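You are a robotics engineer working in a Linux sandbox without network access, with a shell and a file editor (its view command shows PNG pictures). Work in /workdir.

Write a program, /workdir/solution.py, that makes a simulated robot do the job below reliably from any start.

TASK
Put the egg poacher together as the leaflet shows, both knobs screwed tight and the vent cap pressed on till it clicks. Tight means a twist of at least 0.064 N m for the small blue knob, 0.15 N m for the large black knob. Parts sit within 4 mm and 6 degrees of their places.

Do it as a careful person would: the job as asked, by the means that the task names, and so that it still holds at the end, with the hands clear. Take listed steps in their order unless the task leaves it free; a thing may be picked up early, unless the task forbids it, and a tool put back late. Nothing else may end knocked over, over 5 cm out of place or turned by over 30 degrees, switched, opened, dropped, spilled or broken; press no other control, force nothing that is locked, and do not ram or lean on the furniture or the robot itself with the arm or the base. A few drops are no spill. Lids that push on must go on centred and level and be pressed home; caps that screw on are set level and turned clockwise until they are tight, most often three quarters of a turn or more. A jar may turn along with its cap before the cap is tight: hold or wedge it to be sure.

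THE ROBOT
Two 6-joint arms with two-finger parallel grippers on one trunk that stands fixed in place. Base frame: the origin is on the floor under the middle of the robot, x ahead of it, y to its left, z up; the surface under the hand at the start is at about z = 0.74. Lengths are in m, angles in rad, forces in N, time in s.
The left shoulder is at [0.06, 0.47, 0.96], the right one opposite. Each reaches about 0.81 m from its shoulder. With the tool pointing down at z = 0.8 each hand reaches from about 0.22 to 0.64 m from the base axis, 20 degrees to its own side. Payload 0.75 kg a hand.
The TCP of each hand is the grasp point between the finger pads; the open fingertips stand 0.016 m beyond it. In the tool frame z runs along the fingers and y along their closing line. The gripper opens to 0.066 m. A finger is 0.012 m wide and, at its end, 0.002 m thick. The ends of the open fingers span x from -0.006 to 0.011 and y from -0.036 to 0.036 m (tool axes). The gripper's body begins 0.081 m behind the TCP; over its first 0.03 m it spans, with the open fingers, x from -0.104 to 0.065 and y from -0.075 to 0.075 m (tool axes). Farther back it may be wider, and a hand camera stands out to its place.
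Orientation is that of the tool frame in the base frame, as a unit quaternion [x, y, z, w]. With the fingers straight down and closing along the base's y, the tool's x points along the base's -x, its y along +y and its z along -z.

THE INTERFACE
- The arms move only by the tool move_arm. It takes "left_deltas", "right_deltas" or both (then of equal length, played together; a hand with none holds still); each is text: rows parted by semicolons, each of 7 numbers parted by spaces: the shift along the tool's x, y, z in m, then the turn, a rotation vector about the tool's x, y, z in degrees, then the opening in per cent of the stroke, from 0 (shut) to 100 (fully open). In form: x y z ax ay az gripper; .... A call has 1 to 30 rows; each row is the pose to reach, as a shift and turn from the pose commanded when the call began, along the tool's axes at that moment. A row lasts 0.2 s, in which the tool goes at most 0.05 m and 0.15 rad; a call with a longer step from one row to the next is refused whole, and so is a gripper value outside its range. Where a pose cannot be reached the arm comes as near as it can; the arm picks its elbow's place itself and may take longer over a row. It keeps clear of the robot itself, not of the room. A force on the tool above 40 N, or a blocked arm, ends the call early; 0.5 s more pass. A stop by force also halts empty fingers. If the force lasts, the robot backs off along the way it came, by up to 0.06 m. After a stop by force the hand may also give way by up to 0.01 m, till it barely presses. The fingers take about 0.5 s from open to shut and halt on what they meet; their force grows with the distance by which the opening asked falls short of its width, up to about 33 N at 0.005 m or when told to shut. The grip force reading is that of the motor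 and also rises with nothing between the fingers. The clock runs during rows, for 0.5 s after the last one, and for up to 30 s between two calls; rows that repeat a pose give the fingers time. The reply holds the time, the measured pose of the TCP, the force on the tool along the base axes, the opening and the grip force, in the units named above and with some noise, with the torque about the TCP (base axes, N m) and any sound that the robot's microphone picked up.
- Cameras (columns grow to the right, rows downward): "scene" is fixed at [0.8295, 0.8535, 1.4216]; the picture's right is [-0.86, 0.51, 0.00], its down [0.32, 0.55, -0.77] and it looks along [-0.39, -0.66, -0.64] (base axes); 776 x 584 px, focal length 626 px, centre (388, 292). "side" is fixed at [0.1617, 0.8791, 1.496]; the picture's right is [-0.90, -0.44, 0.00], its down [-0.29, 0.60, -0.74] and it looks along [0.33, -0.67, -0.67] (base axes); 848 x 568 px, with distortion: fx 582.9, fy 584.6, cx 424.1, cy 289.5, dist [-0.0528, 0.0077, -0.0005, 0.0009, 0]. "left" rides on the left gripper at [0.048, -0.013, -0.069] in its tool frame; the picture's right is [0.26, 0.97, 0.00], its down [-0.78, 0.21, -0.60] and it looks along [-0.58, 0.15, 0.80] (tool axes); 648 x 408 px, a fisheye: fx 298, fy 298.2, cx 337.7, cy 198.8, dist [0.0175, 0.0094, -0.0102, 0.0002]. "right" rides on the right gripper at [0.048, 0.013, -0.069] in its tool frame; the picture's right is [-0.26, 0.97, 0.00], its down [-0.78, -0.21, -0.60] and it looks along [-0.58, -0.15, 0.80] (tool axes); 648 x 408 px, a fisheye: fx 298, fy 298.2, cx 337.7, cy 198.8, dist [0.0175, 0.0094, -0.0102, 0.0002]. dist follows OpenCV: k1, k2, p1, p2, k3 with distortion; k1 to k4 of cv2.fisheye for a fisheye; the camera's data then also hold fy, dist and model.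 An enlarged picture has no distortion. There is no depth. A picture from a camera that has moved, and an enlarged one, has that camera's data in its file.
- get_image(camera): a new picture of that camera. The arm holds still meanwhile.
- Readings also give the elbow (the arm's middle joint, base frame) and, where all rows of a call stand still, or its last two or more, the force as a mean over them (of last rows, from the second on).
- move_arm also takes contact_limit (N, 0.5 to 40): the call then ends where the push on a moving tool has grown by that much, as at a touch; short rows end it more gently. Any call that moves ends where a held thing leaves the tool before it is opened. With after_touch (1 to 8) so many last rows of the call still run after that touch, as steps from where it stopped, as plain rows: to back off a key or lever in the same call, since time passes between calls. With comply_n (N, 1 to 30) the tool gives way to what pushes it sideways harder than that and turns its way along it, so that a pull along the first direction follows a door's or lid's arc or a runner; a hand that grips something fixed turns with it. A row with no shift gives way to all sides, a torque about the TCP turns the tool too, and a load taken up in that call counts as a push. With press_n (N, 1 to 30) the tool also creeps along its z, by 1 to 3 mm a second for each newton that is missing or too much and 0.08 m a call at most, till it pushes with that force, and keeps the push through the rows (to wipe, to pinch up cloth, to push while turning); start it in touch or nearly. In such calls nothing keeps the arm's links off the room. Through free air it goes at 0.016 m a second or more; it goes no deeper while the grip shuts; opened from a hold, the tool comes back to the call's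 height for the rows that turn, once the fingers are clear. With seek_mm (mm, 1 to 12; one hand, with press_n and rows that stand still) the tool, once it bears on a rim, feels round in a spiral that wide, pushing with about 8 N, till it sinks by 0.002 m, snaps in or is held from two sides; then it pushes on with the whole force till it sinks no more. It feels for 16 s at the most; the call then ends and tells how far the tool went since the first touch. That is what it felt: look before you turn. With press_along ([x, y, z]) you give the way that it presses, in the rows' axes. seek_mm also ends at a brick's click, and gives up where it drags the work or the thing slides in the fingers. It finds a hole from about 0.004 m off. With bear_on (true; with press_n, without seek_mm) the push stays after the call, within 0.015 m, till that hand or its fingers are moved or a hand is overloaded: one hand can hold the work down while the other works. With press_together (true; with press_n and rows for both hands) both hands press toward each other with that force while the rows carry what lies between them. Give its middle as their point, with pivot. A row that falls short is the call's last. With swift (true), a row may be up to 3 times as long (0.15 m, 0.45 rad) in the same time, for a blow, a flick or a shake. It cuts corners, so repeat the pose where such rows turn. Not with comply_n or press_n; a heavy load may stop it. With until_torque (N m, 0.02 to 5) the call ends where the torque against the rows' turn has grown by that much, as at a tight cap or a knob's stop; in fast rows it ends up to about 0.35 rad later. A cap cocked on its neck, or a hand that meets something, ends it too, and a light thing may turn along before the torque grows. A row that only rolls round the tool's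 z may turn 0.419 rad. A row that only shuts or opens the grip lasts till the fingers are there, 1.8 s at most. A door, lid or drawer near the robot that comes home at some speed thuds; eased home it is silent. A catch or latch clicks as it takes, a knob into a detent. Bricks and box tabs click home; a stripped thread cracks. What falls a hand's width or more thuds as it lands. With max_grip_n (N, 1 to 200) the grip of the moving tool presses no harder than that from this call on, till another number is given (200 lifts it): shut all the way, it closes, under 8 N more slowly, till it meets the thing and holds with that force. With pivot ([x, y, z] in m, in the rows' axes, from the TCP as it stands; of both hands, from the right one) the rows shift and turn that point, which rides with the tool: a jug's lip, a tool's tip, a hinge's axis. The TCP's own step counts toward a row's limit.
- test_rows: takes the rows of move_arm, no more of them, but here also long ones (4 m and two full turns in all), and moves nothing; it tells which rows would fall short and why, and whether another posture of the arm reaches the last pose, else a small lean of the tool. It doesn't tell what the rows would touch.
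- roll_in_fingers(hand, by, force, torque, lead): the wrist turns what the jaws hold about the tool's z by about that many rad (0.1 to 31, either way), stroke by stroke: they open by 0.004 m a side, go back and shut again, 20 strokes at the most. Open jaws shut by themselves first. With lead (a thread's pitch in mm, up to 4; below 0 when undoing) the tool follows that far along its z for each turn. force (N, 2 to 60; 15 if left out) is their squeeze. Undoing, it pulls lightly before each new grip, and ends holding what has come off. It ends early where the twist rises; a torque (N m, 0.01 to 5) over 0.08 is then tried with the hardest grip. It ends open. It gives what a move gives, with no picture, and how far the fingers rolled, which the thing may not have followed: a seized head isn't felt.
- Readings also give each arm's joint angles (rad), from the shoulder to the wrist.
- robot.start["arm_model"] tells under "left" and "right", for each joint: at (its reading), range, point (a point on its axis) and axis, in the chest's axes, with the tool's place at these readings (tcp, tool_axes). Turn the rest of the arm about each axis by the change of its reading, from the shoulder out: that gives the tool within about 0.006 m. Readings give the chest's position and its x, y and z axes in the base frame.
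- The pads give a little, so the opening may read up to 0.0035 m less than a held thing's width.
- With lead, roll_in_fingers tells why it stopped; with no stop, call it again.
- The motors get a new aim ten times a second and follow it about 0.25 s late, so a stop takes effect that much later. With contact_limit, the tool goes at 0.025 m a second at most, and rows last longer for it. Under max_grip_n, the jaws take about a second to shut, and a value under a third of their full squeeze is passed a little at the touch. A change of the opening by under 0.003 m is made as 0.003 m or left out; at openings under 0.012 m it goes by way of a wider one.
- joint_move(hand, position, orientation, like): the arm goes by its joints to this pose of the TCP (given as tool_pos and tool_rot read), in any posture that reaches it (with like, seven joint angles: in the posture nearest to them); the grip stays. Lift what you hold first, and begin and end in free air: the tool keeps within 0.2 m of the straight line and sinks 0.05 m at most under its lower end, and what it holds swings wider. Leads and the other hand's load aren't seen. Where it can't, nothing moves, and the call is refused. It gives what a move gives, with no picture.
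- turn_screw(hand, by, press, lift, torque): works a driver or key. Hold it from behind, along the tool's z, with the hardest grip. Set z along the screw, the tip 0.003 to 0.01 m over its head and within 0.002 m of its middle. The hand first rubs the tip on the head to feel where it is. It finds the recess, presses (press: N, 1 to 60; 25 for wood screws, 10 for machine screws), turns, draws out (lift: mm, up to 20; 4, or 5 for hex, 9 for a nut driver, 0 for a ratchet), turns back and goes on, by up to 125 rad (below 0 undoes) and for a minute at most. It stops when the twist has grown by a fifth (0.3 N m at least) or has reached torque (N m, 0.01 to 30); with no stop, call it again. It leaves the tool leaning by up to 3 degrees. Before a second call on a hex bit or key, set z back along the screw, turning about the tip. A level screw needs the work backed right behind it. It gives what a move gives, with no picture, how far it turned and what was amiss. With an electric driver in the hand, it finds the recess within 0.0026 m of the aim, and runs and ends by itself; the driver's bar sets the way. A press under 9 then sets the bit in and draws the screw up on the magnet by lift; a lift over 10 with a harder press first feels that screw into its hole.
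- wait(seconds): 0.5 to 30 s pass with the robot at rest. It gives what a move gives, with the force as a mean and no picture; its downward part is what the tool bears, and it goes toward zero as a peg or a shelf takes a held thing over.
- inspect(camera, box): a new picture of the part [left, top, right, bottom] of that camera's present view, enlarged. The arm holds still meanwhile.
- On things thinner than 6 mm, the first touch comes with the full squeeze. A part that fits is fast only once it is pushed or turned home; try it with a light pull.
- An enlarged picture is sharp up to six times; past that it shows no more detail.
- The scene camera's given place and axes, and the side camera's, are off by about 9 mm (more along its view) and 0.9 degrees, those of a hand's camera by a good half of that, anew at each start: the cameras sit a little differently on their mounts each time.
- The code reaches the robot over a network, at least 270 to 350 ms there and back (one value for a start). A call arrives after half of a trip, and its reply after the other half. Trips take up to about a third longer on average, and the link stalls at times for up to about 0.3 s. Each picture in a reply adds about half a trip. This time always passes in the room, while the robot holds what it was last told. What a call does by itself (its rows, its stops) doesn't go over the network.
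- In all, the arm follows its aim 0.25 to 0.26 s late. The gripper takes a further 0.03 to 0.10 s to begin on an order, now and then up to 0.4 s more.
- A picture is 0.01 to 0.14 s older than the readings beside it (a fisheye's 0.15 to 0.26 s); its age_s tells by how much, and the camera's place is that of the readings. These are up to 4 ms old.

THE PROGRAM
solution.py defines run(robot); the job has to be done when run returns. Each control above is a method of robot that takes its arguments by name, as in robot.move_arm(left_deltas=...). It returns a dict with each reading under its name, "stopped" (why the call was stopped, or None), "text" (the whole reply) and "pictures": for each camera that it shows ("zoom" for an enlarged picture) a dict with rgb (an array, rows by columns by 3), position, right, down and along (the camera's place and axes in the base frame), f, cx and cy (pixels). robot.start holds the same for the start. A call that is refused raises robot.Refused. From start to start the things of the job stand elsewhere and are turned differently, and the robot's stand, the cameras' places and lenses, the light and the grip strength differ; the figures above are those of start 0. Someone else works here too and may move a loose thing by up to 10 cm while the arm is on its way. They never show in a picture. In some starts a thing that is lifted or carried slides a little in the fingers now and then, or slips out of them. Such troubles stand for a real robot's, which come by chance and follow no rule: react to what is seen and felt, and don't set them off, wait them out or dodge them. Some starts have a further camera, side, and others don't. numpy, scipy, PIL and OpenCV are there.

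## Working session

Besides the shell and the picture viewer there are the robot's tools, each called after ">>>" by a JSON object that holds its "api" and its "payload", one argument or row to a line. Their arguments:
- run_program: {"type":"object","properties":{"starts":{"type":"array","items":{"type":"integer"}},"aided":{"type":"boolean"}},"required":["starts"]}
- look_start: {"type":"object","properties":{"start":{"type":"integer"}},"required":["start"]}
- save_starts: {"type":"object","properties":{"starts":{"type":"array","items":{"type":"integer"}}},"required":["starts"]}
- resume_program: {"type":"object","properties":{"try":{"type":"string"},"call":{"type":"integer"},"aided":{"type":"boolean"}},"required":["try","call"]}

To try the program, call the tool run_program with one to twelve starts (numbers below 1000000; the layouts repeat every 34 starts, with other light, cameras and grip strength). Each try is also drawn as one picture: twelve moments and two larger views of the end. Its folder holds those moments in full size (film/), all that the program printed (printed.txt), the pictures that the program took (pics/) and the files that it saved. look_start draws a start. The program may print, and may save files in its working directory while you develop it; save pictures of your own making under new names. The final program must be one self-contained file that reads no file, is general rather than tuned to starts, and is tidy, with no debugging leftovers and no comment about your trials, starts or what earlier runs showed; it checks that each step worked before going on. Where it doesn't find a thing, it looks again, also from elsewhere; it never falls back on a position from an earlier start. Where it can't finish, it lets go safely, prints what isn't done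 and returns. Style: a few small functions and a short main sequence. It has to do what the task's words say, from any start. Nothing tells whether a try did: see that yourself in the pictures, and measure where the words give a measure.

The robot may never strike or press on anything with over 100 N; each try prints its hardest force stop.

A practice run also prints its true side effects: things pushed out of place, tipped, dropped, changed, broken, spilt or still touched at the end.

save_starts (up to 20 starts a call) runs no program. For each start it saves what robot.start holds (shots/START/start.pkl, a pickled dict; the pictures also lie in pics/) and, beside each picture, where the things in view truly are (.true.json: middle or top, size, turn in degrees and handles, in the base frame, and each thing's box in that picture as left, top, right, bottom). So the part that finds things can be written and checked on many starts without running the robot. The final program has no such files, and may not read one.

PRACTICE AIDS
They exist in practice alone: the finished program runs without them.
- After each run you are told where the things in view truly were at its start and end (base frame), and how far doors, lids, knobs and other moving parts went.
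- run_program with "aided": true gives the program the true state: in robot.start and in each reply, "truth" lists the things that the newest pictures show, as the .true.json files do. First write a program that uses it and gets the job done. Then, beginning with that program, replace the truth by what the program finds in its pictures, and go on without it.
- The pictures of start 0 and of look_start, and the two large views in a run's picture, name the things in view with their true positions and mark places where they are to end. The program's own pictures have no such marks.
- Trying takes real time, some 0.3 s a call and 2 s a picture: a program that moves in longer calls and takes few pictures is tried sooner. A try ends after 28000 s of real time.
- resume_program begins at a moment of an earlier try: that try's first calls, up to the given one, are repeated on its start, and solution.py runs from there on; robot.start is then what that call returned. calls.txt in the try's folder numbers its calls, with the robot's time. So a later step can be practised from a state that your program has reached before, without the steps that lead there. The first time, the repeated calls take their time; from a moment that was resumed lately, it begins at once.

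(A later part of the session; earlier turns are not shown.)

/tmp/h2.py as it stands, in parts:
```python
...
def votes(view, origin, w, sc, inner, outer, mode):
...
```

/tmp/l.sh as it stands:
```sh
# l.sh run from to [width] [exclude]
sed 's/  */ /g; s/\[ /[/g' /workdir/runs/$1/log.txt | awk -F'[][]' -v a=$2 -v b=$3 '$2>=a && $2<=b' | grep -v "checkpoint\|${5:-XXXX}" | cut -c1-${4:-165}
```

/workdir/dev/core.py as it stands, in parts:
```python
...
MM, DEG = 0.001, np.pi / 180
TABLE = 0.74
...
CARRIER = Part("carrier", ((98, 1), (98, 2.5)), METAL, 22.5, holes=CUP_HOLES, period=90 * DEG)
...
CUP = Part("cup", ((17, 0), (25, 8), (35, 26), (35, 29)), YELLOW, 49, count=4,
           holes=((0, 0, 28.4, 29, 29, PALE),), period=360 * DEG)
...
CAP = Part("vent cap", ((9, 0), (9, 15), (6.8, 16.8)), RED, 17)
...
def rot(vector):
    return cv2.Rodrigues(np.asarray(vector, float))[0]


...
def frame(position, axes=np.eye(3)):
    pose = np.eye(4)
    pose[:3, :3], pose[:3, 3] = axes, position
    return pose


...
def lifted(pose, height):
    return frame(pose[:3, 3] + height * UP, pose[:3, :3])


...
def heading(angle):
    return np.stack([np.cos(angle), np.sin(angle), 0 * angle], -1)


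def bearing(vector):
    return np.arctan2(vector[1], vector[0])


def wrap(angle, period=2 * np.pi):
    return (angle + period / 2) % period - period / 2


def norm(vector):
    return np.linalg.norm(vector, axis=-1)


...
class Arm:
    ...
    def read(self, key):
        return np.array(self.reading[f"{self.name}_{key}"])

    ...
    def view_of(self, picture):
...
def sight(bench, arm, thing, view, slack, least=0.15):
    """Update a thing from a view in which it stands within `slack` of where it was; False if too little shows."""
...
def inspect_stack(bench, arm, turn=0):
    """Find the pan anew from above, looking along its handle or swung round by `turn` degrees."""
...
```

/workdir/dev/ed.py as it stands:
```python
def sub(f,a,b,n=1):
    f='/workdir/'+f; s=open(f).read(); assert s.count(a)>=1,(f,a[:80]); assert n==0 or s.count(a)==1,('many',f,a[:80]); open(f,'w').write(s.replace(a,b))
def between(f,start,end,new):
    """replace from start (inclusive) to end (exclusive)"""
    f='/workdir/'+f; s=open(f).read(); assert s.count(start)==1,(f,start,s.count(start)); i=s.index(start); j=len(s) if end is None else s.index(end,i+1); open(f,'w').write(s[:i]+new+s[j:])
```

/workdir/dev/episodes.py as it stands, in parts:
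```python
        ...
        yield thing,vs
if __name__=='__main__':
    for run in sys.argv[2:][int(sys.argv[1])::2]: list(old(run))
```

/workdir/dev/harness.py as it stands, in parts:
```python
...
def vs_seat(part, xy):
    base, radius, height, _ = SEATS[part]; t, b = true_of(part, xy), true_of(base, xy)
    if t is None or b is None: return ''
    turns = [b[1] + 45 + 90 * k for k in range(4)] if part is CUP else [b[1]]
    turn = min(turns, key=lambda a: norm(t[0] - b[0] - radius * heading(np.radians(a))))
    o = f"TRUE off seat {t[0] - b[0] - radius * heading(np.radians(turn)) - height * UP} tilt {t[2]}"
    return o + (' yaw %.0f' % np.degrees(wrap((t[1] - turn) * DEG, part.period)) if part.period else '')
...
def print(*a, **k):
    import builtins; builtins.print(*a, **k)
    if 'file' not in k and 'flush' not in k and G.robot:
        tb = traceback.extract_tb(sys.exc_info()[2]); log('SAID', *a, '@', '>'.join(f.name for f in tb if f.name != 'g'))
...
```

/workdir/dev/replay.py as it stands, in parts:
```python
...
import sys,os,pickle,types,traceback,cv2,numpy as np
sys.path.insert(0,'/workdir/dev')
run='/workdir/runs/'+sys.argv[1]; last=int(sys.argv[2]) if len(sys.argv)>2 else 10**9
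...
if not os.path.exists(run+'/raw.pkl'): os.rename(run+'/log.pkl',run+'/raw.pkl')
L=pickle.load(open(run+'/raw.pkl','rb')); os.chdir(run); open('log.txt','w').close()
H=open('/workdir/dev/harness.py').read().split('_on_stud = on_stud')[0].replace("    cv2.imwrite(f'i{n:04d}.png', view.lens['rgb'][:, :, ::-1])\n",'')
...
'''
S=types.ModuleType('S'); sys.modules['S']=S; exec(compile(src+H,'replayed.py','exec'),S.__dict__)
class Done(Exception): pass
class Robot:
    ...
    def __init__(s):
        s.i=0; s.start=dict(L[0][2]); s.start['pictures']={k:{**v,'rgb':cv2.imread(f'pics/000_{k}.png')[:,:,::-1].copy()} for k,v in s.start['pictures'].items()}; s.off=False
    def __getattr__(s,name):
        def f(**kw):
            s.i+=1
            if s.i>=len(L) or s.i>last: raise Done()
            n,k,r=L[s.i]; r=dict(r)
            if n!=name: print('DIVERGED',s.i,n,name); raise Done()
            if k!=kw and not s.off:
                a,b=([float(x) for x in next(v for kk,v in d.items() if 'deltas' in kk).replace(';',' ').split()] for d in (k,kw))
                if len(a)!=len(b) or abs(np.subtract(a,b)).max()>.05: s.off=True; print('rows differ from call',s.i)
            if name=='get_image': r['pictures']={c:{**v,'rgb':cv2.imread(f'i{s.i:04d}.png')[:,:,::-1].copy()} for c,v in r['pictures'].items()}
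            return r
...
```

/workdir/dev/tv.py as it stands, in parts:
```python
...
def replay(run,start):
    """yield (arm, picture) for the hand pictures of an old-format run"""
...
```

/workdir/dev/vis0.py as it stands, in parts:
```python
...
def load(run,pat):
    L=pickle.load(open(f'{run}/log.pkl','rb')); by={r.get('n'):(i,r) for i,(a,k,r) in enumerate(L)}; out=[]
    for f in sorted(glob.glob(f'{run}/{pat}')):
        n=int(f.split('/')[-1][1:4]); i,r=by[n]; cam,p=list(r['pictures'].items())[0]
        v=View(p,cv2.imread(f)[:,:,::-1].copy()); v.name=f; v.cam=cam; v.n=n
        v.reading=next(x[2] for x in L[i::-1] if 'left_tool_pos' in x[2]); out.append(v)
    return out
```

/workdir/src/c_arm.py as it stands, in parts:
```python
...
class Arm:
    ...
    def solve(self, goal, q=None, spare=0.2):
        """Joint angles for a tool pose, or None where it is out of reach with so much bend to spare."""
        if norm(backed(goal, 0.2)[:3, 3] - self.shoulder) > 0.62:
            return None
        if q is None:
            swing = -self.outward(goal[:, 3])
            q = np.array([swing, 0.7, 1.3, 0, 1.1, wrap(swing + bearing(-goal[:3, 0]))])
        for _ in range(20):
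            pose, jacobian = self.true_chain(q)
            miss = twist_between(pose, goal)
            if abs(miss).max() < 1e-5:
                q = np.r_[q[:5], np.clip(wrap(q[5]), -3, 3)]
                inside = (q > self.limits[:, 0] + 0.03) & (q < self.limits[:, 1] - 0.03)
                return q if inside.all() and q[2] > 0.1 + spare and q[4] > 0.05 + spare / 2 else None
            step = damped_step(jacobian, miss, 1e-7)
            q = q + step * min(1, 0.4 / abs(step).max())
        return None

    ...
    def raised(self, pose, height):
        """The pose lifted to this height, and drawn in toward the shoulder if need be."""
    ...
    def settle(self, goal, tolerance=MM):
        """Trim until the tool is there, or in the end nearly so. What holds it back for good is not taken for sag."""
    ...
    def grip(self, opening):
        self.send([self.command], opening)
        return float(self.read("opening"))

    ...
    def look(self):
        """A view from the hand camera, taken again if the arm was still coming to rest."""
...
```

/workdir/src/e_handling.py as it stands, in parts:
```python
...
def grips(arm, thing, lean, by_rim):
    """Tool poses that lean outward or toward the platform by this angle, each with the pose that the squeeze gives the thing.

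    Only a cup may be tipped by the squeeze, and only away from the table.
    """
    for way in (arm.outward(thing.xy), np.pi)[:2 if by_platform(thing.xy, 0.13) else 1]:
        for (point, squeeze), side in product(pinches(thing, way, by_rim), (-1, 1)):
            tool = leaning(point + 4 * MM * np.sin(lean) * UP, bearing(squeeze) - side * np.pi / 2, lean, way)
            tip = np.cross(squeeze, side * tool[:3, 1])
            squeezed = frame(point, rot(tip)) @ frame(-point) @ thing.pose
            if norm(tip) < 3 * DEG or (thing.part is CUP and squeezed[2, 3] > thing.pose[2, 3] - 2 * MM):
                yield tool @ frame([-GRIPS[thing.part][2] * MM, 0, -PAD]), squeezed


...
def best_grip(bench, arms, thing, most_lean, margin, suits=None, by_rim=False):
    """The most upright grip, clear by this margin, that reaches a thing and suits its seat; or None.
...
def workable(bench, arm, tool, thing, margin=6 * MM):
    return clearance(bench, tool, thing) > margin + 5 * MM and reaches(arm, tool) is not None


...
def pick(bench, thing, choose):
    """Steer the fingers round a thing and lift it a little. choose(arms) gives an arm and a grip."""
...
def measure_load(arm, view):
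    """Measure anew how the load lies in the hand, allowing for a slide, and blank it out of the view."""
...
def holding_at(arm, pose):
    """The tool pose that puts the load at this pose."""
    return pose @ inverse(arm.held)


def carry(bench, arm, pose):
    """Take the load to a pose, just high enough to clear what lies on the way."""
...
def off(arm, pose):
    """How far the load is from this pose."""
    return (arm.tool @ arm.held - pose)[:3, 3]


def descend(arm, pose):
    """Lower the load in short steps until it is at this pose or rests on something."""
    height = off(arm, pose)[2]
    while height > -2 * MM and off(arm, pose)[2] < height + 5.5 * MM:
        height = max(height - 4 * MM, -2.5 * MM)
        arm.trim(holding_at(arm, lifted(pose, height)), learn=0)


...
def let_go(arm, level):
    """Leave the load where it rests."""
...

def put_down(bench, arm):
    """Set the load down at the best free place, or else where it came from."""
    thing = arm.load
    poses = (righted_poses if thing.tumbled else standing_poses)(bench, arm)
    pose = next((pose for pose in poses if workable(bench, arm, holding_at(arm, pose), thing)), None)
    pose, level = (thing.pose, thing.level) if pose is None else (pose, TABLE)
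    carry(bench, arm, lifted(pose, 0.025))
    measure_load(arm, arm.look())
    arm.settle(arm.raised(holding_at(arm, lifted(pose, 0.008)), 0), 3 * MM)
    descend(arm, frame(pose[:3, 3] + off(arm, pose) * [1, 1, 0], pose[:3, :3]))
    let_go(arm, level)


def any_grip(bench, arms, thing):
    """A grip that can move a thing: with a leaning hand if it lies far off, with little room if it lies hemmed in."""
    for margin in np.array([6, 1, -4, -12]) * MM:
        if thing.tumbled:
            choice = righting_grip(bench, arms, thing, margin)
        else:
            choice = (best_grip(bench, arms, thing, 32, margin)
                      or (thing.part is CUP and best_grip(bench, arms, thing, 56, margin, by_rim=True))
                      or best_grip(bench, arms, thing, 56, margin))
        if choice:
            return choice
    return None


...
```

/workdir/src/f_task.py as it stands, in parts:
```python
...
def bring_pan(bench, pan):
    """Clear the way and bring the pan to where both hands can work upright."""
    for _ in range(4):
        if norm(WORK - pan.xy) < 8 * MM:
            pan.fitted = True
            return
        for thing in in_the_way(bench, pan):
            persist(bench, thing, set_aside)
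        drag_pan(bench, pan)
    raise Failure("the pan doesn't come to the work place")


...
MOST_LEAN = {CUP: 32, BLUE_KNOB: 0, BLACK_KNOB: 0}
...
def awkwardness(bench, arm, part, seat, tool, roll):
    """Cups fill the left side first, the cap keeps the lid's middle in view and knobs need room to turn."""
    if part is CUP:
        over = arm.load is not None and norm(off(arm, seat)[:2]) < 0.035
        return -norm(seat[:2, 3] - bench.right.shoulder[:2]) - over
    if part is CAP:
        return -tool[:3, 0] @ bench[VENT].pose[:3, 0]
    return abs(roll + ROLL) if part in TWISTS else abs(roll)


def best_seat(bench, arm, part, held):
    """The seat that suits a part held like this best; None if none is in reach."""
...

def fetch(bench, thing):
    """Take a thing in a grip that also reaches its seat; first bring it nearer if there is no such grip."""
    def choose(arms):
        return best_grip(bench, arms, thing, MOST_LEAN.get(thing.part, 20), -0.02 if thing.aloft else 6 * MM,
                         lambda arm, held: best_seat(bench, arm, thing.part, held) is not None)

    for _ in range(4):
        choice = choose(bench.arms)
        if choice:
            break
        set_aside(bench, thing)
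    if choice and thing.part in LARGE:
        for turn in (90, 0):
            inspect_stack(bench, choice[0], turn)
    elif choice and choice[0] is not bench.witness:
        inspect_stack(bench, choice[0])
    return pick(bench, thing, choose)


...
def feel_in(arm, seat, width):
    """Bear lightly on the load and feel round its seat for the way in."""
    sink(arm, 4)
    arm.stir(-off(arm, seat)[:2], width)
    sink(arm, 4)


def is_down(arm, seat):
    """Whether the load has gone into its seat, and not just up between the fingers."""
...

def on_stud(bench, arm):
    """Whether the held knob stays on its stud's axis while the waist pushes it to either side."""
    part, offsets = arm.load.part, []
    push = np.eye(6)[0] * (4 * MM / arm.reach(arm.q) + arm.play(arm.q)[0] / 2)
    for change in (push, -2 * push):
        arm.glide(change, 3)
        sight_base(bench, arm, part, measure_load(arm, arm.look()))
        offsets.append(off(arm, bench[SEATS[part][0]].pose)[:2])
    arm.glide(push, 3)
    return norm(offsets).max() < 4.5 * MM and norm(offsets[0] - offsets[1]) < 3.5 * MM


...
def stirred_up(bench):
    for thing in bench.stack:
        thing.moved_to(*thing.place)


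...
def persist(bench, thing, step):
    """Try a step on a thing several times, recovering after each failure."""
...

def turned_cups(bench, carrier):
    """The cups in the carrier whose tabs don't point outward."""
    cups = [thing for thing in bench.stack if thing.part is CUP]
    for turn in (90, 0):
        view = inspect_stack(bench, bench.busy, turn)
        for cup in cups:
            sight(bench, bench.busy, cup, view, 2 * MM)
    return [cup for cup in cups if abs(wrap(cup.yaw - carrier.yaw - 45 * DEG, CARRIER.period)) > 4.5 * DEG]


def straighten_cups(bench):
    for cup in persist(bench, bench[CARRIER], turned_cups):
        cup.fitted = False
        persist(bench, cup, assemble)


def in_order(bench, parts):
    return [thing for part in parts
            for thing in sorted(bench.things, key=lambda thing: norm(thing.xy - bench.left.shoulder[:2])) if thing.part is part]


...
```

```bash
cd /workdir; for r in runs/02[2-6]*/log.txt; do grep -A2 "OFFERED lid" $r | grep "OFFERED\|descended" | sed 's/  */ /g; s/\[ /[/g; s/F \[.*//; s/OFFERED lid believed//; s/TRUE off seat/T/; s/descended bel//' | paste - - | sed "s#^#${r:5:12} #"; done | cut -c1-170; for r in runs/0{29,30}*/log.txt; do grep -A12 "OFFERED lid" $r | grep "OFFERED lid\|descended\|stir\|released\|lid slack" | head -4| sed 's/  */ /g; s/\[ /[/g; s/F \[.*//; s/OFFERED lid believed//; s/sight . lid slack 3//; s/ bel//; s/votes.*//; s/^\[[0-9]*\]//' | paste - - - - | sed "s#^#${r:14:3} #"; done | cut -c1-170
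```

```text
022_start170 [364]  [0.6 -0.5 10.9] T [0.8 0.6 12. ] tilt 1 yaw -1	[366]  [-1. -0.6 1.1] T [-1.2 0.6 2. ] tilt 1 yaw 0 
022_start171 [480]  [0.2 0.2 10.3] T [0.9 1.5 10. ] tilt 1 yaw 1	[482]  [1.1 -0.5 2.9] T [0.9 0.5 2. ] tilt 1 yaw 1 
022_start172 [376]  [1.1 2.3 11. ] T [1.4 3.1 12. ] tilt 1 yaw 0	[378]  [0.2 -0.3 3.1] T [1.4 1.1 4. ] tilt 0 yaw 0 
022_start174 [396]  [-0.1 -0.2 11.2] T [-1.3 0.8 13. ] tilt 1 yaw -152	[398]  [1.2 0.2 6. ] T [0.7 1.8 8. ] tilt 1 yaw -152 
022_start175 [432]  [-0.8 -2.7 10.1] T [-2.9 -2.4 12. ] tilt 1 yaw 3	[434]  [0.2 1.3 5.1] T [-1.9 1.6 7. ] tilt 1 yaw 2 
022_start180 [440]  [-0.2 -1.9 5.5] T [-0.3 -4.4 7. ] tilt 0 yaw 0	[441]  [-0.5 1.5 3.4] T [-1.3 -0.4 5. ] tilt 1 yaw 0 
022_start181 [403]  [0.7 1.7 12.4] T [-0.6 1.1 13. ] tilt 3 yaw 1	[406]  [-0.1 -1.3 3. ] T [-1.6 -1.9 4. ] tilt 2 yaw 1 
022_start193 [468]  [1. 1. 10.2] T [0.6 1.6 11. ] tilt 2 yaw -1	[470]  [1.6 -1.1 3.1] T [1.6 -0.4 4. ] tilt 2 yaw -1 
022_start202 [460]  [0.7 -0.1 8.4] T [0.9 0.2 5. ] tilt 1 yaw 0	[462]  [-0. -0.7 3.6] T [0.9 -0.8 0. ] tilt 0 yaw -1 
025_start186 [468]  [0.2 -1.1 10.7] T [0. 0.6 12. ] tilt 1 yaw 113	[470]  [0.1 -0.3 5.6] T [0. 1.6 7. ] tilt 1 yaw 113 
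025_start191 [558]  [0.7 0. 9.2] T [0.4 0.6 11. ] tilt 0 yaw 0	[560]  [1.6 3.2 5.8] T [1.4 3.6 8. ] tilt 1 yaw 0 
026_start245 [480]  [0.4 -0.3 10.4] T [-0.6 -1.4 11. ] tilt 0 yaw 0	[482]  [0. 1.4 6.5] T [-0.6 0.6 7. ] tilt 1 yaw 0 
026_start247 [437]  [0.5 0.5 9.3] T [0.9 -0.5 15. ] tilt 0 yaw 1	[439]  [-0.8 1.2 1.1] T [-0.1 -0.5 7. ] tilt 0 yaw 0 
026_start253 [513]  [-0.1 1. 9.9] T [-0.6 0.7 11. ] tilt 0 yaw 0	[515]  [0.5 -1.4 3.1] T [-0.6 -2.3 4. ] tilt 0 yaw 0 
026_start255 [399]  [1.2 -0.9 11. ] T [1.1 -1.2 9. ] tilt 1 yaw -1	[401]  [0.2 -0.1 2.7] T [0.1 -0.2 1. ] tilt 0 yaw -1 
026_start258 [427]  [-2.3 -3.4 8.4] T [-1.1 -3.5 10. ] tilt 1 yaw -1	[429]  [0.2 0.8 4.9] T [0.9 0.5 7. ] tilt 1 yaw 0 
026_start264 [495]  [0.4 -1. 10.4] T [2.1 -2.2 15. ] tilt 0 yaw -4	[497]  [-0.7 -0.7 6. ] T [1.1 -2.2 11. ] tilt 0 yaw -4 
026_start268 [460]  [1.1 -0.7 12.1] T [0.1 -0.4 14. ] tilt 0 yaw -1	[463]  [0.6 -1. 3. ] T [0.1 -0.4 4. ] tilt 2 yaw -2 
307   [-0.2 1.4 12.2] 	 descended [0.1 0.9 3.6] 	 released [0.1 0.6 2.8] 	  True m 0.53 s 0.70 at [329. 39.9 54.1] yaw -23 
310   [-0. 0.1 9. ] 	 descended [0.9 -0.7 1.4] 	 released [0.7 -1.5 0.3] 	  True m 0.56 s 0.74 at [323. 29.9 52.8] yaw -28 
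312   [0.4 0.9 9.3] 	 descended [-0.1 1.4 6.2] 	 released [0.2 1.4 6.1] 	  True m 0.36 s 0.65 at [314.1 35.4 59.1] yaw -29 
352   [0.5 0.3 11.1] 	 descended [0.7 2.2 4.8] 	 released [1.3 2.4 4.6] 	  True m 0.37 s 0.62 at [322.2 26.1 56.2] yaw -35 
353   [0.3 -0.1 10.5] 	 descended [0.3 0.4 6.8] 	 released [-0.7 -1.8 5.2] 	  True m 0.45 s 0.65 at [308.9 29.4 55.9] yaw -39 
354   [-0.6 -0.1 10. ] 	 descended [1. 0.8 6.9] 	 released [-0.6 -0.7 4.1] 	  True m 0.41 s 0.73 at [316.6 26.7 54.9] yaw -34 
355   [-0.2 -0.4 10.3] 	 descended [1.6 3. 5.1] 	 released [1.8 3.4 5.2] 	  True m 0.39 s 0.67 at [314. 32. 54.6] yaw -30 
356   [-0.2 0.1 9.6] 	 descended [-0.7 -2.2 2.2] 	 released [-0.9 -2.3 -0.7] 	  True m 0.53 s 0.76 at [316.7 28.2 55.4] yaw -37 
357   [-1.1 -0.1 9.1] 	 descended [0.1 0.5 7.9] 	 released [-0.1 0.3 7.8] 	  True m 0.46 s 0.73 at [328.7 22.2 55.9] yaw -29 
358   [0.6 -0.6 11.1] 	 descended [-0.6 -0.1 1.9] 	 released [-0.1 -0.6 -0.8] 	  True m 0.42 s 0.62 at [317.6 27.4 55. ] yaw -32 
359   [-1.9 -1.1 10.4] 	 descended [-0.6 -0.1 3.7] 	 released [-0.7 0.3 -0.9] 	  True m 0.56 s 0.64 at [311.7 36.5 56.5] yaw -23 
360   [0.3 0.5 11.9] 	 descended [1.4 0.5 3.8] 	 released [2.3 0.5 2.2] 	  True m 0.48 s 0.60 at [315.3 38. 57.8] yaw -24 
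361   [0.4 0.9 11. ] 	 descended [-0.2 0.5 1.8] 	 released [-0.5 0.1 -0.6] 	  True m 0.43 s 0.75 at [318.2 15.7 55.6] yaw -33 
362   [0.1 1.2 9.2] 	 descended [-0.5 -1.1 6.3] 	 released [-2. -3.5 4.4] 	  True m 0.33 s 0.62 at [316. 34.3 56.8] yaw -22 
363   [0.1 -0.1 12.2] 	 descended [-0.3 -3.9 -0.3] 	 released [-2.4 -5.6 -0.7] 	  True m 0.47 s 0.72 at [316. 24.6 56.2] yaw -41 
364   [-0.5 -0.1 9.4] 	 descended [1. 1.8 5.4] 	 released [1.3 2.3 4.9] 	  True m 0.45 s 0.71 at [325.3 30.7 54.9] yaw -29 
365   [1. 0.9 10.8] 	 descended [0.6 0.3 3.3] 	 released [-1.9 -2.5 -0.9] 	  True m 0.55 s 0.75 at [324.5 27.8 54. ] yaw -25 
367   [0. -0.6 9.9] 	 descended [1.2 -0.4 5.4] 	 released [1.3 -0. 4.9] 	  True m 0.40 s 0.70 at [316.6 26.9 58.6] yaw -26 
368   [0.5 0.2 9.4] 	 descended [0.4 0.1 3.8] 	 released [1. -0.1 4.3] 	  True m 0.33 s 0.62 at [320. 24.2 54.3] yaw -30 
369   [-0.2 -1.5 9.8] 	 descended [2. 1.8 5.3] 	 released [3.3 1.4 4.8] 	  True m 0.33 s 0.72 at [321.1 26.7 57.9] yaw -32 
370   [-0.2 -1.8 8. ] 	 descended [0.4 0.7 6.4] 	 released [0.5 0.8 6.3] 	  True m 0.49 s 0.73 at [319.5 18.6 55. ] yaw -31 
371   [0.1 0.1 9.5] 	 descended [0.2 -0.5 3.4] 	 released [-0.8 0.6 0.2] 	  True m 0.54 s 0.74 at [329.2 28.9 55.2] yaw -33 
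372   [0. -1. 8.3] 	 descended [1. 0.7 8. ] 	 released [1. 0.7 8.2] 	  True m 0.49 s 0.65 at [331.3 27.6 55.9] yaw -24 
```

```bash
cd /workdir; bash /tmp/l.sh 030_start365 305 345 165; echo; bash /tmp/l.sh 030_start370 300 375 165 "slack 3 True"
```

```text
[306] sight l cup slack 30 True m 0.69 s 1.00 at [703.4 429.7 1.5] yaw 97 votes 1.31
[308] sight l cup slack 5 True m 0.71 s 1.00 at [703.4 430.2 1.7] yaw 96 votes 1.90
[310] sight l cup slack 2 True m 0.70 s 0.88 at [703.5 430. 2. ] yaw 96 votes 2.54
[317] closed left cup op 2.8 tool [698.3 461.6 55.8] lean 23
[319] load l cup open 2.8 m 0.73/0.73/0.74/0.73 s 0.79 change [-0.8 0.2 0.9 -0.3 -0.2 -0. ] at [703.6 430.2 24.1] yaw 95
[319] PICKED left cup lean 23
[322] load l cup open 2.8 m 0.71/0.71/0.72/0.73 s 0.79 change [0.1 0.1 -0.1 -0.1 0.1 0.1] at [352.3 -19.4 72.3] yaw -71
[322] sight l pan slack 3 True m 0.70 s 0.25 at [335. 31.3 -0.1] yaw -25 votes 0.02
[322] sight l carrier slack 2 False m 0.69 s 0.10 at [335.8 30.8 45. ] yaw -26 votes 0.66
[322] SAID Trying again, as the seat of the cup is out of reach. @ persist>assemble>install>set_in>offer>seat_of_load
[325] load l cup open 2.8 m 0.79/0.79/0.79/0.79 s 0.79 change [-0.1 -0. 0.3 -0.1 -0.2 -0. ] at [580.4 453.2 23. ] yaw 98
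[328] descended at [579.4 450.3 1. ] yaw 97
[329] bear 2 at [579.3 450.2 1. ] yaw 97
[330] released at [580.2 449.6 1.2] yaw 97
[334] sight l cup slack 130 True m 0.76 s 1.00 at [579.1 449.1 1. ] yaw 99 votes 0.57
[336] sight l cup slack 130 True m 0.72 s 1.00 at [578.9 449.9 0.8] yaw 98 votes 1.72
[338] sight l cup slack 130 True m 0.80 s 1.00 at [578.9 449.3 1.3] yaw 98 votes 1.89
[338] POSTURE cup True level 0 tilt 0 head 0 middle [578.8 449.3 764.5] TRUE []
[338] sight l cup slack 3 True m 0.75 s 1.00 at [579.1 449.1 1. ] yaw 99 votes 0.55
[338] sight l cup slack 3 True m 0.71 s 1.00 at [578.9 449.9 0.8] yaw 98 votes 1.70
[338] sight l cup slack 3 True m 0.78 s 1.00 at [578.9 449.3 1.3] yaw 98 votes 1.88
[340] sight l pan slack 6 True m 0.82 s 0.85 at [334.8 31.5 0. ] yaw -25 votes 0.49
[342] sight l cup slack 30 True m 0.74 s 1.00 at [578.9 449.2 1.1] yaw 98 votes 2.34
[344] sight l cup slack 5 True m 0.73 s 0.89 at [579.2 449.6 1.2] yaw 98 votes 2.79

[302] sight l carrier slack 2 True m 0.49 s 0.35 at [312.4 23.5 45.4] yaw -31 votes 0.84
[302] INSTALLED cup t 628
[306] sight l cup slack 30 True m 0.80 s 1.00 at [696.7 342.2 -0.6] yaw -176 votes 0.99
[308] sight l cup slack 5 True m 0.79 s 1.00 at [696.9 342.1 -0.8] yaw -176 votes 1.38
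[310] sight l cup slack 2 False m 0.02 s 0.79 at [696.9 342.1 -0.8] yaw -176 votes 1.38
[316] SAID Trying again, as the cup is not in the hand. @ persist>assemble>install>fetch>pick>close_on>check_grip
[316] FELL cup [700.6 342.7 740. ] at [700.6 342.7 0. ] yaw -176
[317] bear 2 at [699.3 343. -0.8] yaw -176
[318] released at [698. 343.3 -3.9] yaw -176
[321] sight l cup slack 130 True m 0.77 s 1.00 at [762.8 355.5 -1.1] yaw -180 votes 0.76
[323] sight l cup slack 130 True m 0.79 s 1.00 at [763. 355.1 -0.8] yaw -179 votes 1.32
[325] sight l cup slack 130 True m 0.76 s 1.00 at [763.4 355.4 -0.5] yaw -179 votes 1.67
[325] POSTURE cup True level 0 tilt 0 head 0 middle [763.4 355.3 764.5] TRUE []
[327] sight l pan slack 6 True m 0.89 s 0.66 at [311.3 26. 0.2] yaw -30 votes 1.14
[329] sight l cup slack 30 True m 0.72 s 1.00 at [763.1 355.8 -0.8] yaw -180 votes 2.31
[331] sight l cup slack 5 True m 0.78 s 1.00 at [763.3 355.3 -0.8] yaw -180 votes 2.86
[333] sight l cup slack 2 True m 0.72 s 0.88 at [763.4 355.5 -0.9] yaw -180 votes 3.43
[336] closed left cup op 2.8 tool [727.4 353. 53. ] lean 28
[338] load l cup open 2.8 m 0.62/0.62/0.71/0.76 s 0.58 change [0.2 1.3 1.2 -0.8 0.5 0.6] at [785. 356.5 39.9] yaw -179
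[338] PICKED left cup lean 29
[340] load l cup open 2.8 m 0.61/0.62/0.65/0.65 s 0.59 change [-0.1 -0. 0.6 0.1 -0.1 0. ] at [261.6 11.3 68.8] yaw -166
[340] sight l carrier slack 2 True m 0.65 s 0.16 at [313.3 25.1 45.8] yaw -32 votes 1.09
[342] load l cup open 2.8 m 0.48/0.51/0.59/0.60 s 0.59 change [-0.6 0.8 1. -0.7 -0.9 0.2] at [261.7 12. 56.6] yaw -167
[342] sight l carrier slack 2 False m 0.74 s 0.13 at [313.4 24.7 45.8] yaw -31 votes 1.18
[345] OFFERED cup believed [-0.6 -1. 30.1] 
[354] descended bel [-0.9 -0.6 -0.1] F [0. -1. 11.] op 3.0
[354] DOWN bel [-0.9 -0.6 -0.1] F [0. -1. 11.] op 3.0
[355] bear 2 bel [-1.3 -0.5 -0.2] F [-1. 2. 7.] op 2.8
[356] released bel [-1.4 0.3 -2.4] F [-0. 1. 3.] op 13.8
[359] sight l carrier slack 2 True m 0.55 s 0.33 at [313.4 25.1 45.4] yaw -32 votes 0.50
[359] INSTALLED cup t 726
[361] sight l cup slack 30 True m 0.75 s 1.00 at [655.3 36. -0.4] yaw 174 votes 1.26
[361] SAID Trying again, as the cup is out of reach now. @ persist>assemble>install>fetch>pick
[364] sight l cup slack 130 True m 0.57 s 1.00 at [655.8 36.6 -0.3] yaw 173 votes 0.56
[366] sight l cup slack 130 True m 0.72 s 1.00 at [655.5 36.3 -0.6] yaw 173 votes 1.13
[368] sight l cup slack 130 True m 0.65 s 1.00 at [656.1 36.2 -0.1] yaw 173 votes 1.32
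[368] POSTURE cup True level 0 tilt 0 head 0 middle [656.2 36.1 764.5] TRUE []
[370] sight l cup slack 30 True m 0.65 s 0.83 at [655.6 36.2 -0.4] yaw 174 votes 1.61
[372] sight l cup slack 5 True m 0.66 s 0.96 at [655.5 36.3 -0.4] yaw 173 votes 2.16
[375] sight l cup slack 2 True m 0.39 s 0.71 at [655.3 36.5 -0.1] yaw 173 votes 2.60
```

```bash
cd /workdir; python3 - <<'E'
import pickle,glob,numpy as np,os
for run in sorted(glob.glob('runs/02[5679]_*')+glob.glob('runs/030_*')):
    f=run+'/raw.pkl' if os.path.exists(run+'/raw.pkl') else run+'/log.pkl'
    try: L=pickle.load(open(f,'rb'))
    except Exception: continue
    Q=np.array([[r.get('n',0)]+[r[h+'_joint angles'][j] for j in (0,1,3,4,5,6)] for n,k,r in L if n=='move_arm' for h in('left','right') if h+'_deltas' in k])
    oor=sum('out of reach' in r['text'] for n,k,r in L if n=='move_arm')
    i=abs(Q[:,4]).argmax()
    if abs(Q[i,4])>0.95 or Q[:,3].max()>2.35 or oor or Q[:,5].min()<.15: print(run[5:],'q3 %.2f at %d'%(Q[i,4],Q[i,0]),'q2 max %.2f'%Q[:,3].max(),'q4 min %.2f'%Q[:,5].min(),'oor',oor)
E
python3 - <<'E'
import pickle
s=pickle.load(open('/workdir/shots/0/start.pkl','rb')); print(s['arm_model']['left']['range'])
E
```

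```text
025_start191 q3 0.20 at 502 q2 max 2.64 q4 min 0.33 oor 0
025_start209 q3 1.05 at 574 q2 max 2.30 q4 min 0.16 oor 7
026_start245 q3 2.67 at 397 q2 max 2.63 q4 min 0.16 oor 0
026_start247 q3 -0.87 at 678 q2 max 2.54 q4 min 0.34 oor 0
026_start255 q3 0.19 at 516 q2 max 2.62 q4 min 0.49 oor 0
026_start264 q3 -0.87 at 754 q2 max 2.27 q4 min 0.44 oor 4
027_start306 q3 0.18 at 26 q2 max 2.46 q4 min 0.17 oor 0
027_start308 q3 0.18 at 26 q2 max 2.26 q4 min 0.14 oor 0
027_start309 q3 0.23 at 590 q2 max 2.46 q4 min 0.42 oor 0
027_start312 q3 0.18 at 26 q2 max 2.33 q4 min 0.52 oor 51
027_start313 q3 -0.99 at 343 q2 max 2.26 q4 min 0.21 oor 0
027_start314 q3 0.18 at 11 q2 max 2.51 q4 min 0.43 oor 0
027_start315 q3 0.18 at 26 q2 max 2.54 q4 min 0.34 oor 0
027_start316 q3 -0.28 at 504 q2 max 2.52 q4 min 0.52 oor 0
027_start317 q3 -0.19 at 286 q2 max 2.50 q4 min 0.56 oor 0
029_start307 q3 0.18 at 11 q2 max 2.38 q4 min 0.58 oor 0
029_start310 q3 0.18 at 11 q2 max 2.18 q4 min 0.47 oor 1
029_start352 q3 0.18 at 11 q2 max 2.42 q4 min 0.45 oor 0
029_start354 q3 0.19 at 400 q2 max 2.35 q4 min 0.60 oor 0
029_start357 q3 0.18 at 11 q2 max 2.61 q4 min 0.44 oor 0
029_start359 q3 0.17 at 11 q2 max 2.36 q4 min 0.47 oor 1
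029_start360 q3 0.18 at 26 q2 max 2.33 q4 min 0.13 oor 0
030_start361 q3 0.19 at 360 q2 max 2.63 q4 min 0.26 oor 0
030_start362 q3 -0.23 at 317 q2 max 2.50 q4 min 0.40 oor 0
030_start365 q3 0.41 at 321 q2 max 2.50 q4 min 0.47 oor 0
030_start366 q3 -2.92 at 407 q2 max 2.88 q4 min 0.46 oor 18
030_start369 q3 0.41 at 367 q2 max 2.52 q4 min 0.40 oor 0
[[-3.05433, 3.05433], [-1.81514, 1.22173], [0.0, 0.0], [0.03491, 3.10669], [-3.05433, 3.05433], [-1.8326, 2.19911], [-3.05433, 3.05433]]
```

```bash
cd /workdir; grep -h "out of reach, appr" runs/029_start{310,359}/log.txt | cut -c1-200; cat > /tmp/e.py <<'E'
import sys; sys.path.insert(0,'/workdir/dev')
from ed import *
C,D,H,F='src/c_arm.py','src/d_bench.py','src/e_handling.py','src/f_task.py'
sub(C,'''        """Joint angles for a tool pose, or None where it is out of reach with so much bend to spare."""''',
 '''        """Joint angles for a tool pose with the forearm unturned, or None where it is out of reach with so much bend to spare."""''')
sub(C,'''return q if inside.all() and q[2] > 0.1 + spare and q[4] > 0.05 + spare / 2 else None''',
 '''return q if inside.all() and q[2] > 0.1 + spare and abs(q[3]) < 1.6 and q[4] > 0.05 + spare / 2 else None''')
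sub(H,'''    Only a cup may be tipped by the squeeze, and only away from the table.
''','''    Only a cup may be tipped by the squeeze, and only away from the table; by its rim it tips but little.
''')
sub(H,'''            squeezed = frame(point, rot(tip))''','''            tip /= max(1, by_rim * norm(tip) / (8 * DEG))
            squeezed = frame(point, rot(tip))''')
between(H,'def put_down(bench, arm):','def any_grip(','''def resting_place(bench, arm):
    """The load's pose and level at the best free place, or else where it came from."""
    thing = arm.load
    poses = (righted_poses if thing.tumbled else standing_poses)(bench, arm)
    pose = next((pose for pose in poses if workable(bench, arm, holding_at(arm, pose), thing)), None)
    return (thing.pose, thing.level) if pose is None else (pose, TABLE)


def put_down(bench, arm):
    """Set the load down; choose the place anew if the load turns out to lie otherwise in the hand."""
    for _ in range(3):
        pose, level = resting_place(bench, arm)
        carry(bench, arm, lifted(pose, 0.025))
        measure_load(arm, arm.look())
        if arm.solve(holding_at(arm, pose)) is not None:
            break
    arm.settle(arm.raised(holding_at(arm, lifted(pose, 0.008)), 0), 3 * MM)
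    descend(arm, frame(pose[:3, 3] + off(arm, pose) * [1, 1, 0], pose[:3, :3]))
    let_go(arm, level)


''')
between(F,'def fetch(bench, thing):','    for _ in range(4):\n        choice','''def seat_grip(bench, arms, thing):
    """A grip on a thing that also reaches its seat, or None."""
    return best_grip(bench, arms, thing, MOST_LEAN.get(thing.part, 20), -0.02 if thing.aloft else 6 * MM,
                     lambda arm, held: best_seat(bench, arm, thing.part, held) is not None)


def fetch(bench, thing):
    """Take a thing in a grip that also reaches its seat; first bring it nearer if there is no such grip."""
''')
sub(F,'choice = choose(bench.arms)\n        if choice:','choice = seat_grip(bench, bench.arms, thing)\n        if choice:')
sub(F,'    return pick(bench, thing, choose)\n','    return pick(bench, thing, lambda arms: seat_grip(bench, arms, thing))\n')
between(F,'    if part is CAP:\n        feel_in(arm, seat, 3.5 * MM)','def on_stud(','''    for width in (3.5, 5) if part is CAP else (4, 6, 8):
        if is_down(arm, seat):
            return True
        feel_in(arm, seat, width * MM)
    return is_down(arm, seat)


''')
E
python3 /tmp/e.py; grep -n "def lower" -A16 src/f_task.py; grep -n "def sight_stack" -A32 src/d_bench.py
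```

```text
[342]   ! left hand out of reach, approached as far as the arm can: row 1 (row 1: joint 2 at its end (1 is at the shoulder); short by 0.034 m and 0.035 rad)
197:def lower(bench, arm, seat):
198-    """Lower the load into its seat, feeling round where it catches; True if it is down.
199-
200-    The lid is left to sink the last bit by itself, so that the hand doesn't shake the cups through it.
201-    """
202-    part = arm.load.part
203-    seat = lifted(seat, 5.5 * MM * (part is LID))
204-    descend(arm, seat)
205-    for width in (3.5, 5) if part is CAP else (4, 6, 8):
206-        if is_down(arm, seat):
207-            return True
208-        feel_in(arm, seat, width * MM)
209-    return is_down(arm, seat)
210-
211-
212-def on_stud(bench, arm):
213-    """Whether the held knob stays on its stud's axis while the waist pushes it to either side."""
246:def sight_stack(bench, arm, view, slack):
247-    """Update all that is fitted from the rim of the pan or the lid, then from the collar; False if neither shows."""
248-    rim, collar = bench[LID if bench[LID].fitted else PAN], bench[COLLAR]
249-    for thing in bench.stack:
250-        if thing.part in SMALL and thing.top > rim.top:
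251-            view.hide_part(thing.part, thing.pose)
252-    seen = False
253-    for mark, within, least in [(rim, slack, 0.05)] + [(collar, 2 * MM, 0.35)] * collar.fitted:
254-        before = mark.xy
255-        if sight(bench, arm, mark, view, within, least):
256-            shift_stack(bench, mark.xy - before, spared=mark)
257-            bench.witness, seen = arm, True
258-    return seen
259-
260-
261-def inspect_stack(bench, arm, turn=0):
262-    """Find the pan anew from above, looking along its handle or swung round by `turn` degrees."""
263-    pan = bench[PAN]
264-    yaw = pan.yaw + turn * DEG
265-    point = np.r_[pan.xy, TABLE + 0.23] - 0.05 * heading(yaw)
266-    bench.use(arm).travel(arm.raised(arm.reaching(point, yaw), 0), TABLE + 0.21, STROKE)
267-    view = arm.look()
268-    if not (sight_stack(bench, arm, view, 6 * MM) or sight_stack(bench, arm, view, 0.13)):
269-        raise Failure("the pan is not where it was")
270-    if bench[LID].fitted:
271-        pan.pose = upright(bench[LID].xy, bench[LID].pose[2, 3] - bench[LID].level + TABLE, pan.yaw)
272-        pan.vote(view)
273-    return view
274-
275-
276-def look_at(bench, arm, thing, turn):
277-    """A view of a thing from above, with the camera swung round it by `turn` degrees."""
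278-    way = np.pi if by_platform(thing.xy) else arm.outward(thing.xy)
```

```bash
cd /workdir; cat > /tmp/e.py <<'E'
import sys; sys.path.insert(0,'/workdir/dev')
from ed import *
F='src/f_task.py'
between(F,'def turned_cups(bench, carrier):','def in_order(','''def turned_cups(bench, _):
    """The cups in the carrier whose tabs don't point along the diagonals of their square."""
    arm, cups = bench.busy, [thing for thing in bench.stack if thing.part is CUP]
    stirred_up(bench)
    for turn in (90, 0):
        view = arm.view_of(inspect_stack(bench, arm, turn).lens)
        for cup in cups:
            sight(bench, arm, cup, view, 2 * MM)
    spokes = np.array([cup.xy for cup in cups]) - np.mean([cup.xy for cup in cups], 0)
    diagonal = bearing(heading(4 * bearing(spokes.T)).sum(0)) / 4
    return [cup for cup in cups if cup.votes.max() > 0.5 and abs(wrap(cup.yaw - diagonal, CARRIER.period)) > 4.5 * DEG]


def straighten_cups(bench):
    """Set turned cups in anew, as far as the fingers get at their tabs."""
    for cup in persist(bench, bench[CARRIER], turned_cups):
        cup.fitted = False
        if seat_grip(bench, bench.arms, cup):
            persist(bench, cup, assemble)
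        cup.fitted = True


''')
E
python3 /tmp/e.py; bash dev/build.sh
cat > /tmp/rp2.py <<'E'
import sys,re
s=open('/workdir/dev/replay.py').read()
new=open('/workdir/src/f_task.py').read(); new=new[new.index('def turned_cups'):new.index('def straighten_cups')]
new=new.replace("    return [cup for","    sys.__stdout__.write(sys.argv[1]+' '+' '.join('%4.0f:%4.1f(%.1f)'%(np.degrees(cup.yaw),np.degrees(wrap(cup.yaw - diagonal, CARRIER.period)),cup.votes.max()) for cup in cups)+' diag %.1f car %.1f\\n'%(np.degrees(wrap(diagonal-45*DEG,90*DEG)),np.degrees(wrap(bench[CARRIER].yaw,90*DEG)))); sys.__stdout__.flush(); import os; os._exit(0)\n    return [cup for")
s=s.replace("os.chdir(run); open('log.txt','w').close()","import shutil; d='/tmp/rp_'+sys.argv[1]; os.makedirs(d,exist_ok=True); os.chdir(d)").replace("f'pics/000_","run+f'/pics/000_").replace("f'i{s.i:04d}.png'","run+f'/i{s.i:04d}.png'")
s=s.replace("exec(compile(src+H,","exec(compile(src+NEW+H,")
exec(compile(s,'x','exec'),{'NEW':'\n'+new,'__name__':'x'})
E
export OMP_NUM_THREADS=1; (for s in 361 362 363 364 365 367; do python3 /tmp/rp2.py 030_start$s 2>&1 | tail -1; done &  for s in 368 369 370 371 372; do python3 /tmp/rp2.py 030_start$s 2>&1 | tail -1; done; wait)
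```

```text
030_start361    7:-0.9(1.5)  -82: 0.1(1.1)   98:-0.4(0.8) -171: 0.8(0.6) diag -36.6 car -34.5
030_start368 -162: 1.9(0.7)  -74: 0.4(1.1)  106: 0.2(1.2)   19: 2.7(1.5) diag -29.1 car -29.6
030_start362  113: 0.7(1.2) -156: 1.6(0.7)   23: 1.5(1.7)  -68:-0.0(1.2) diag -23.0 car -22.5
030_start369   99:-0.5(1.2)   11: 1.6(1.2)  -79: 0.9(0.9) -169: 1.2(0.6) diag -35.3 car -36.5
030_start363    7: 1.3(1.7)   97: 1.5(1.3) -171: 3.2(0.9)  -83: 2.1(1.2) diag -39.6 car -38.7
030_start370  104: 1.0(1.3)  -77: 0.4(1.2)   14: 1.0(1.7) -164: 2.9(0.8) diag -32.0 car -32.2
030_start364 -165: 1.1(0.8)  105: 0.4(1.3)   16: 1.5(1.4)  -75: 0.4(1.1) diag -30.6 car -29.8
030_start371   13:-0.9(1.6)  105: 0.6(1.2)  -77:-0.6(1.2) -166:-0.3(0.7) diag -30.9 car -30.9
030_start365  110: 1.2(1.2) -162:-0.2(0.6)   19: 0.5(1.4)  -70: 1.6(1.0) diag -26.4 car -26.5
030_start372   21: 3.4(1.3)  108: 1.2(1.2) -163:-0.2(0.6)  -70: 2.8(0.8) diag -27.8 car -27.9
030_start367   17: 0.4(1.6)  -72: 1.0(1.2) -163: 0.3(0.8)  108: 0.8(1.3) diag -28.0 car -28.2
```

```bash
cd /workdir; ls; ls src dev runs | head -100; wc src/*
```

```text
dev
pics
runs
shots
solution.py
src
start0
dev:
__pycache__
allviews.py
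arm0.py
build.sh
cache17.py
core.py
ed.py
episodes.py
err1.pkl
err1.py
err2.py
fing1.py
geo1.py
geo2.py
harness.py
kin.py
lagdata.py
layouts.py
lg.sh
lite.py
mock.py
mockall.sh
mont.py
play.py
plot.py
rec.py
replay.py
smoke.py
tv.py
vis0.py
x1.py
x10.py
x11.py
x12.py
x13.py
x2.py
x3.py
x4.py
x5.py
x6.py
x7.py
x8.py
x9.py

runs:
003_start8
004_start0
005_start0
006_start13
006_start2
006_start24
006_start8
007_start0
007_start1
008_start0
008_start1
009_start0
009_start1
009_start10
009_start14
009_start17
009_start21
009_start23
009_start27
009_start3
009_start30
009_start33
009_start5
010_start0
010_start10
011_start0
012_start0
013_start0
014_start0
015_start0
016_start0
017_start0
017_start1
017_start10
017_start13
017_start16
017_start2
017_start21
017_start23
017_start27
017_start30
017_start32
017_start5
018_start0
018_start1
018_start10
018_start13
018_start16
018_start2
018_start21
018_start23
018_start27
018_start30
018_start32
  170   793  5474 src/a_head.py
  382  2768 19917 src/b_vision.py
  332  2022 16924 src/c_arm.py
  370  2230 16718 src/d_bench.py
  300  1963 14082 src/e_handling.py
  505  2539 19807 src/f_task.py
   18    67   676 src/g_run.py
 2077 12382 93598 total
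```

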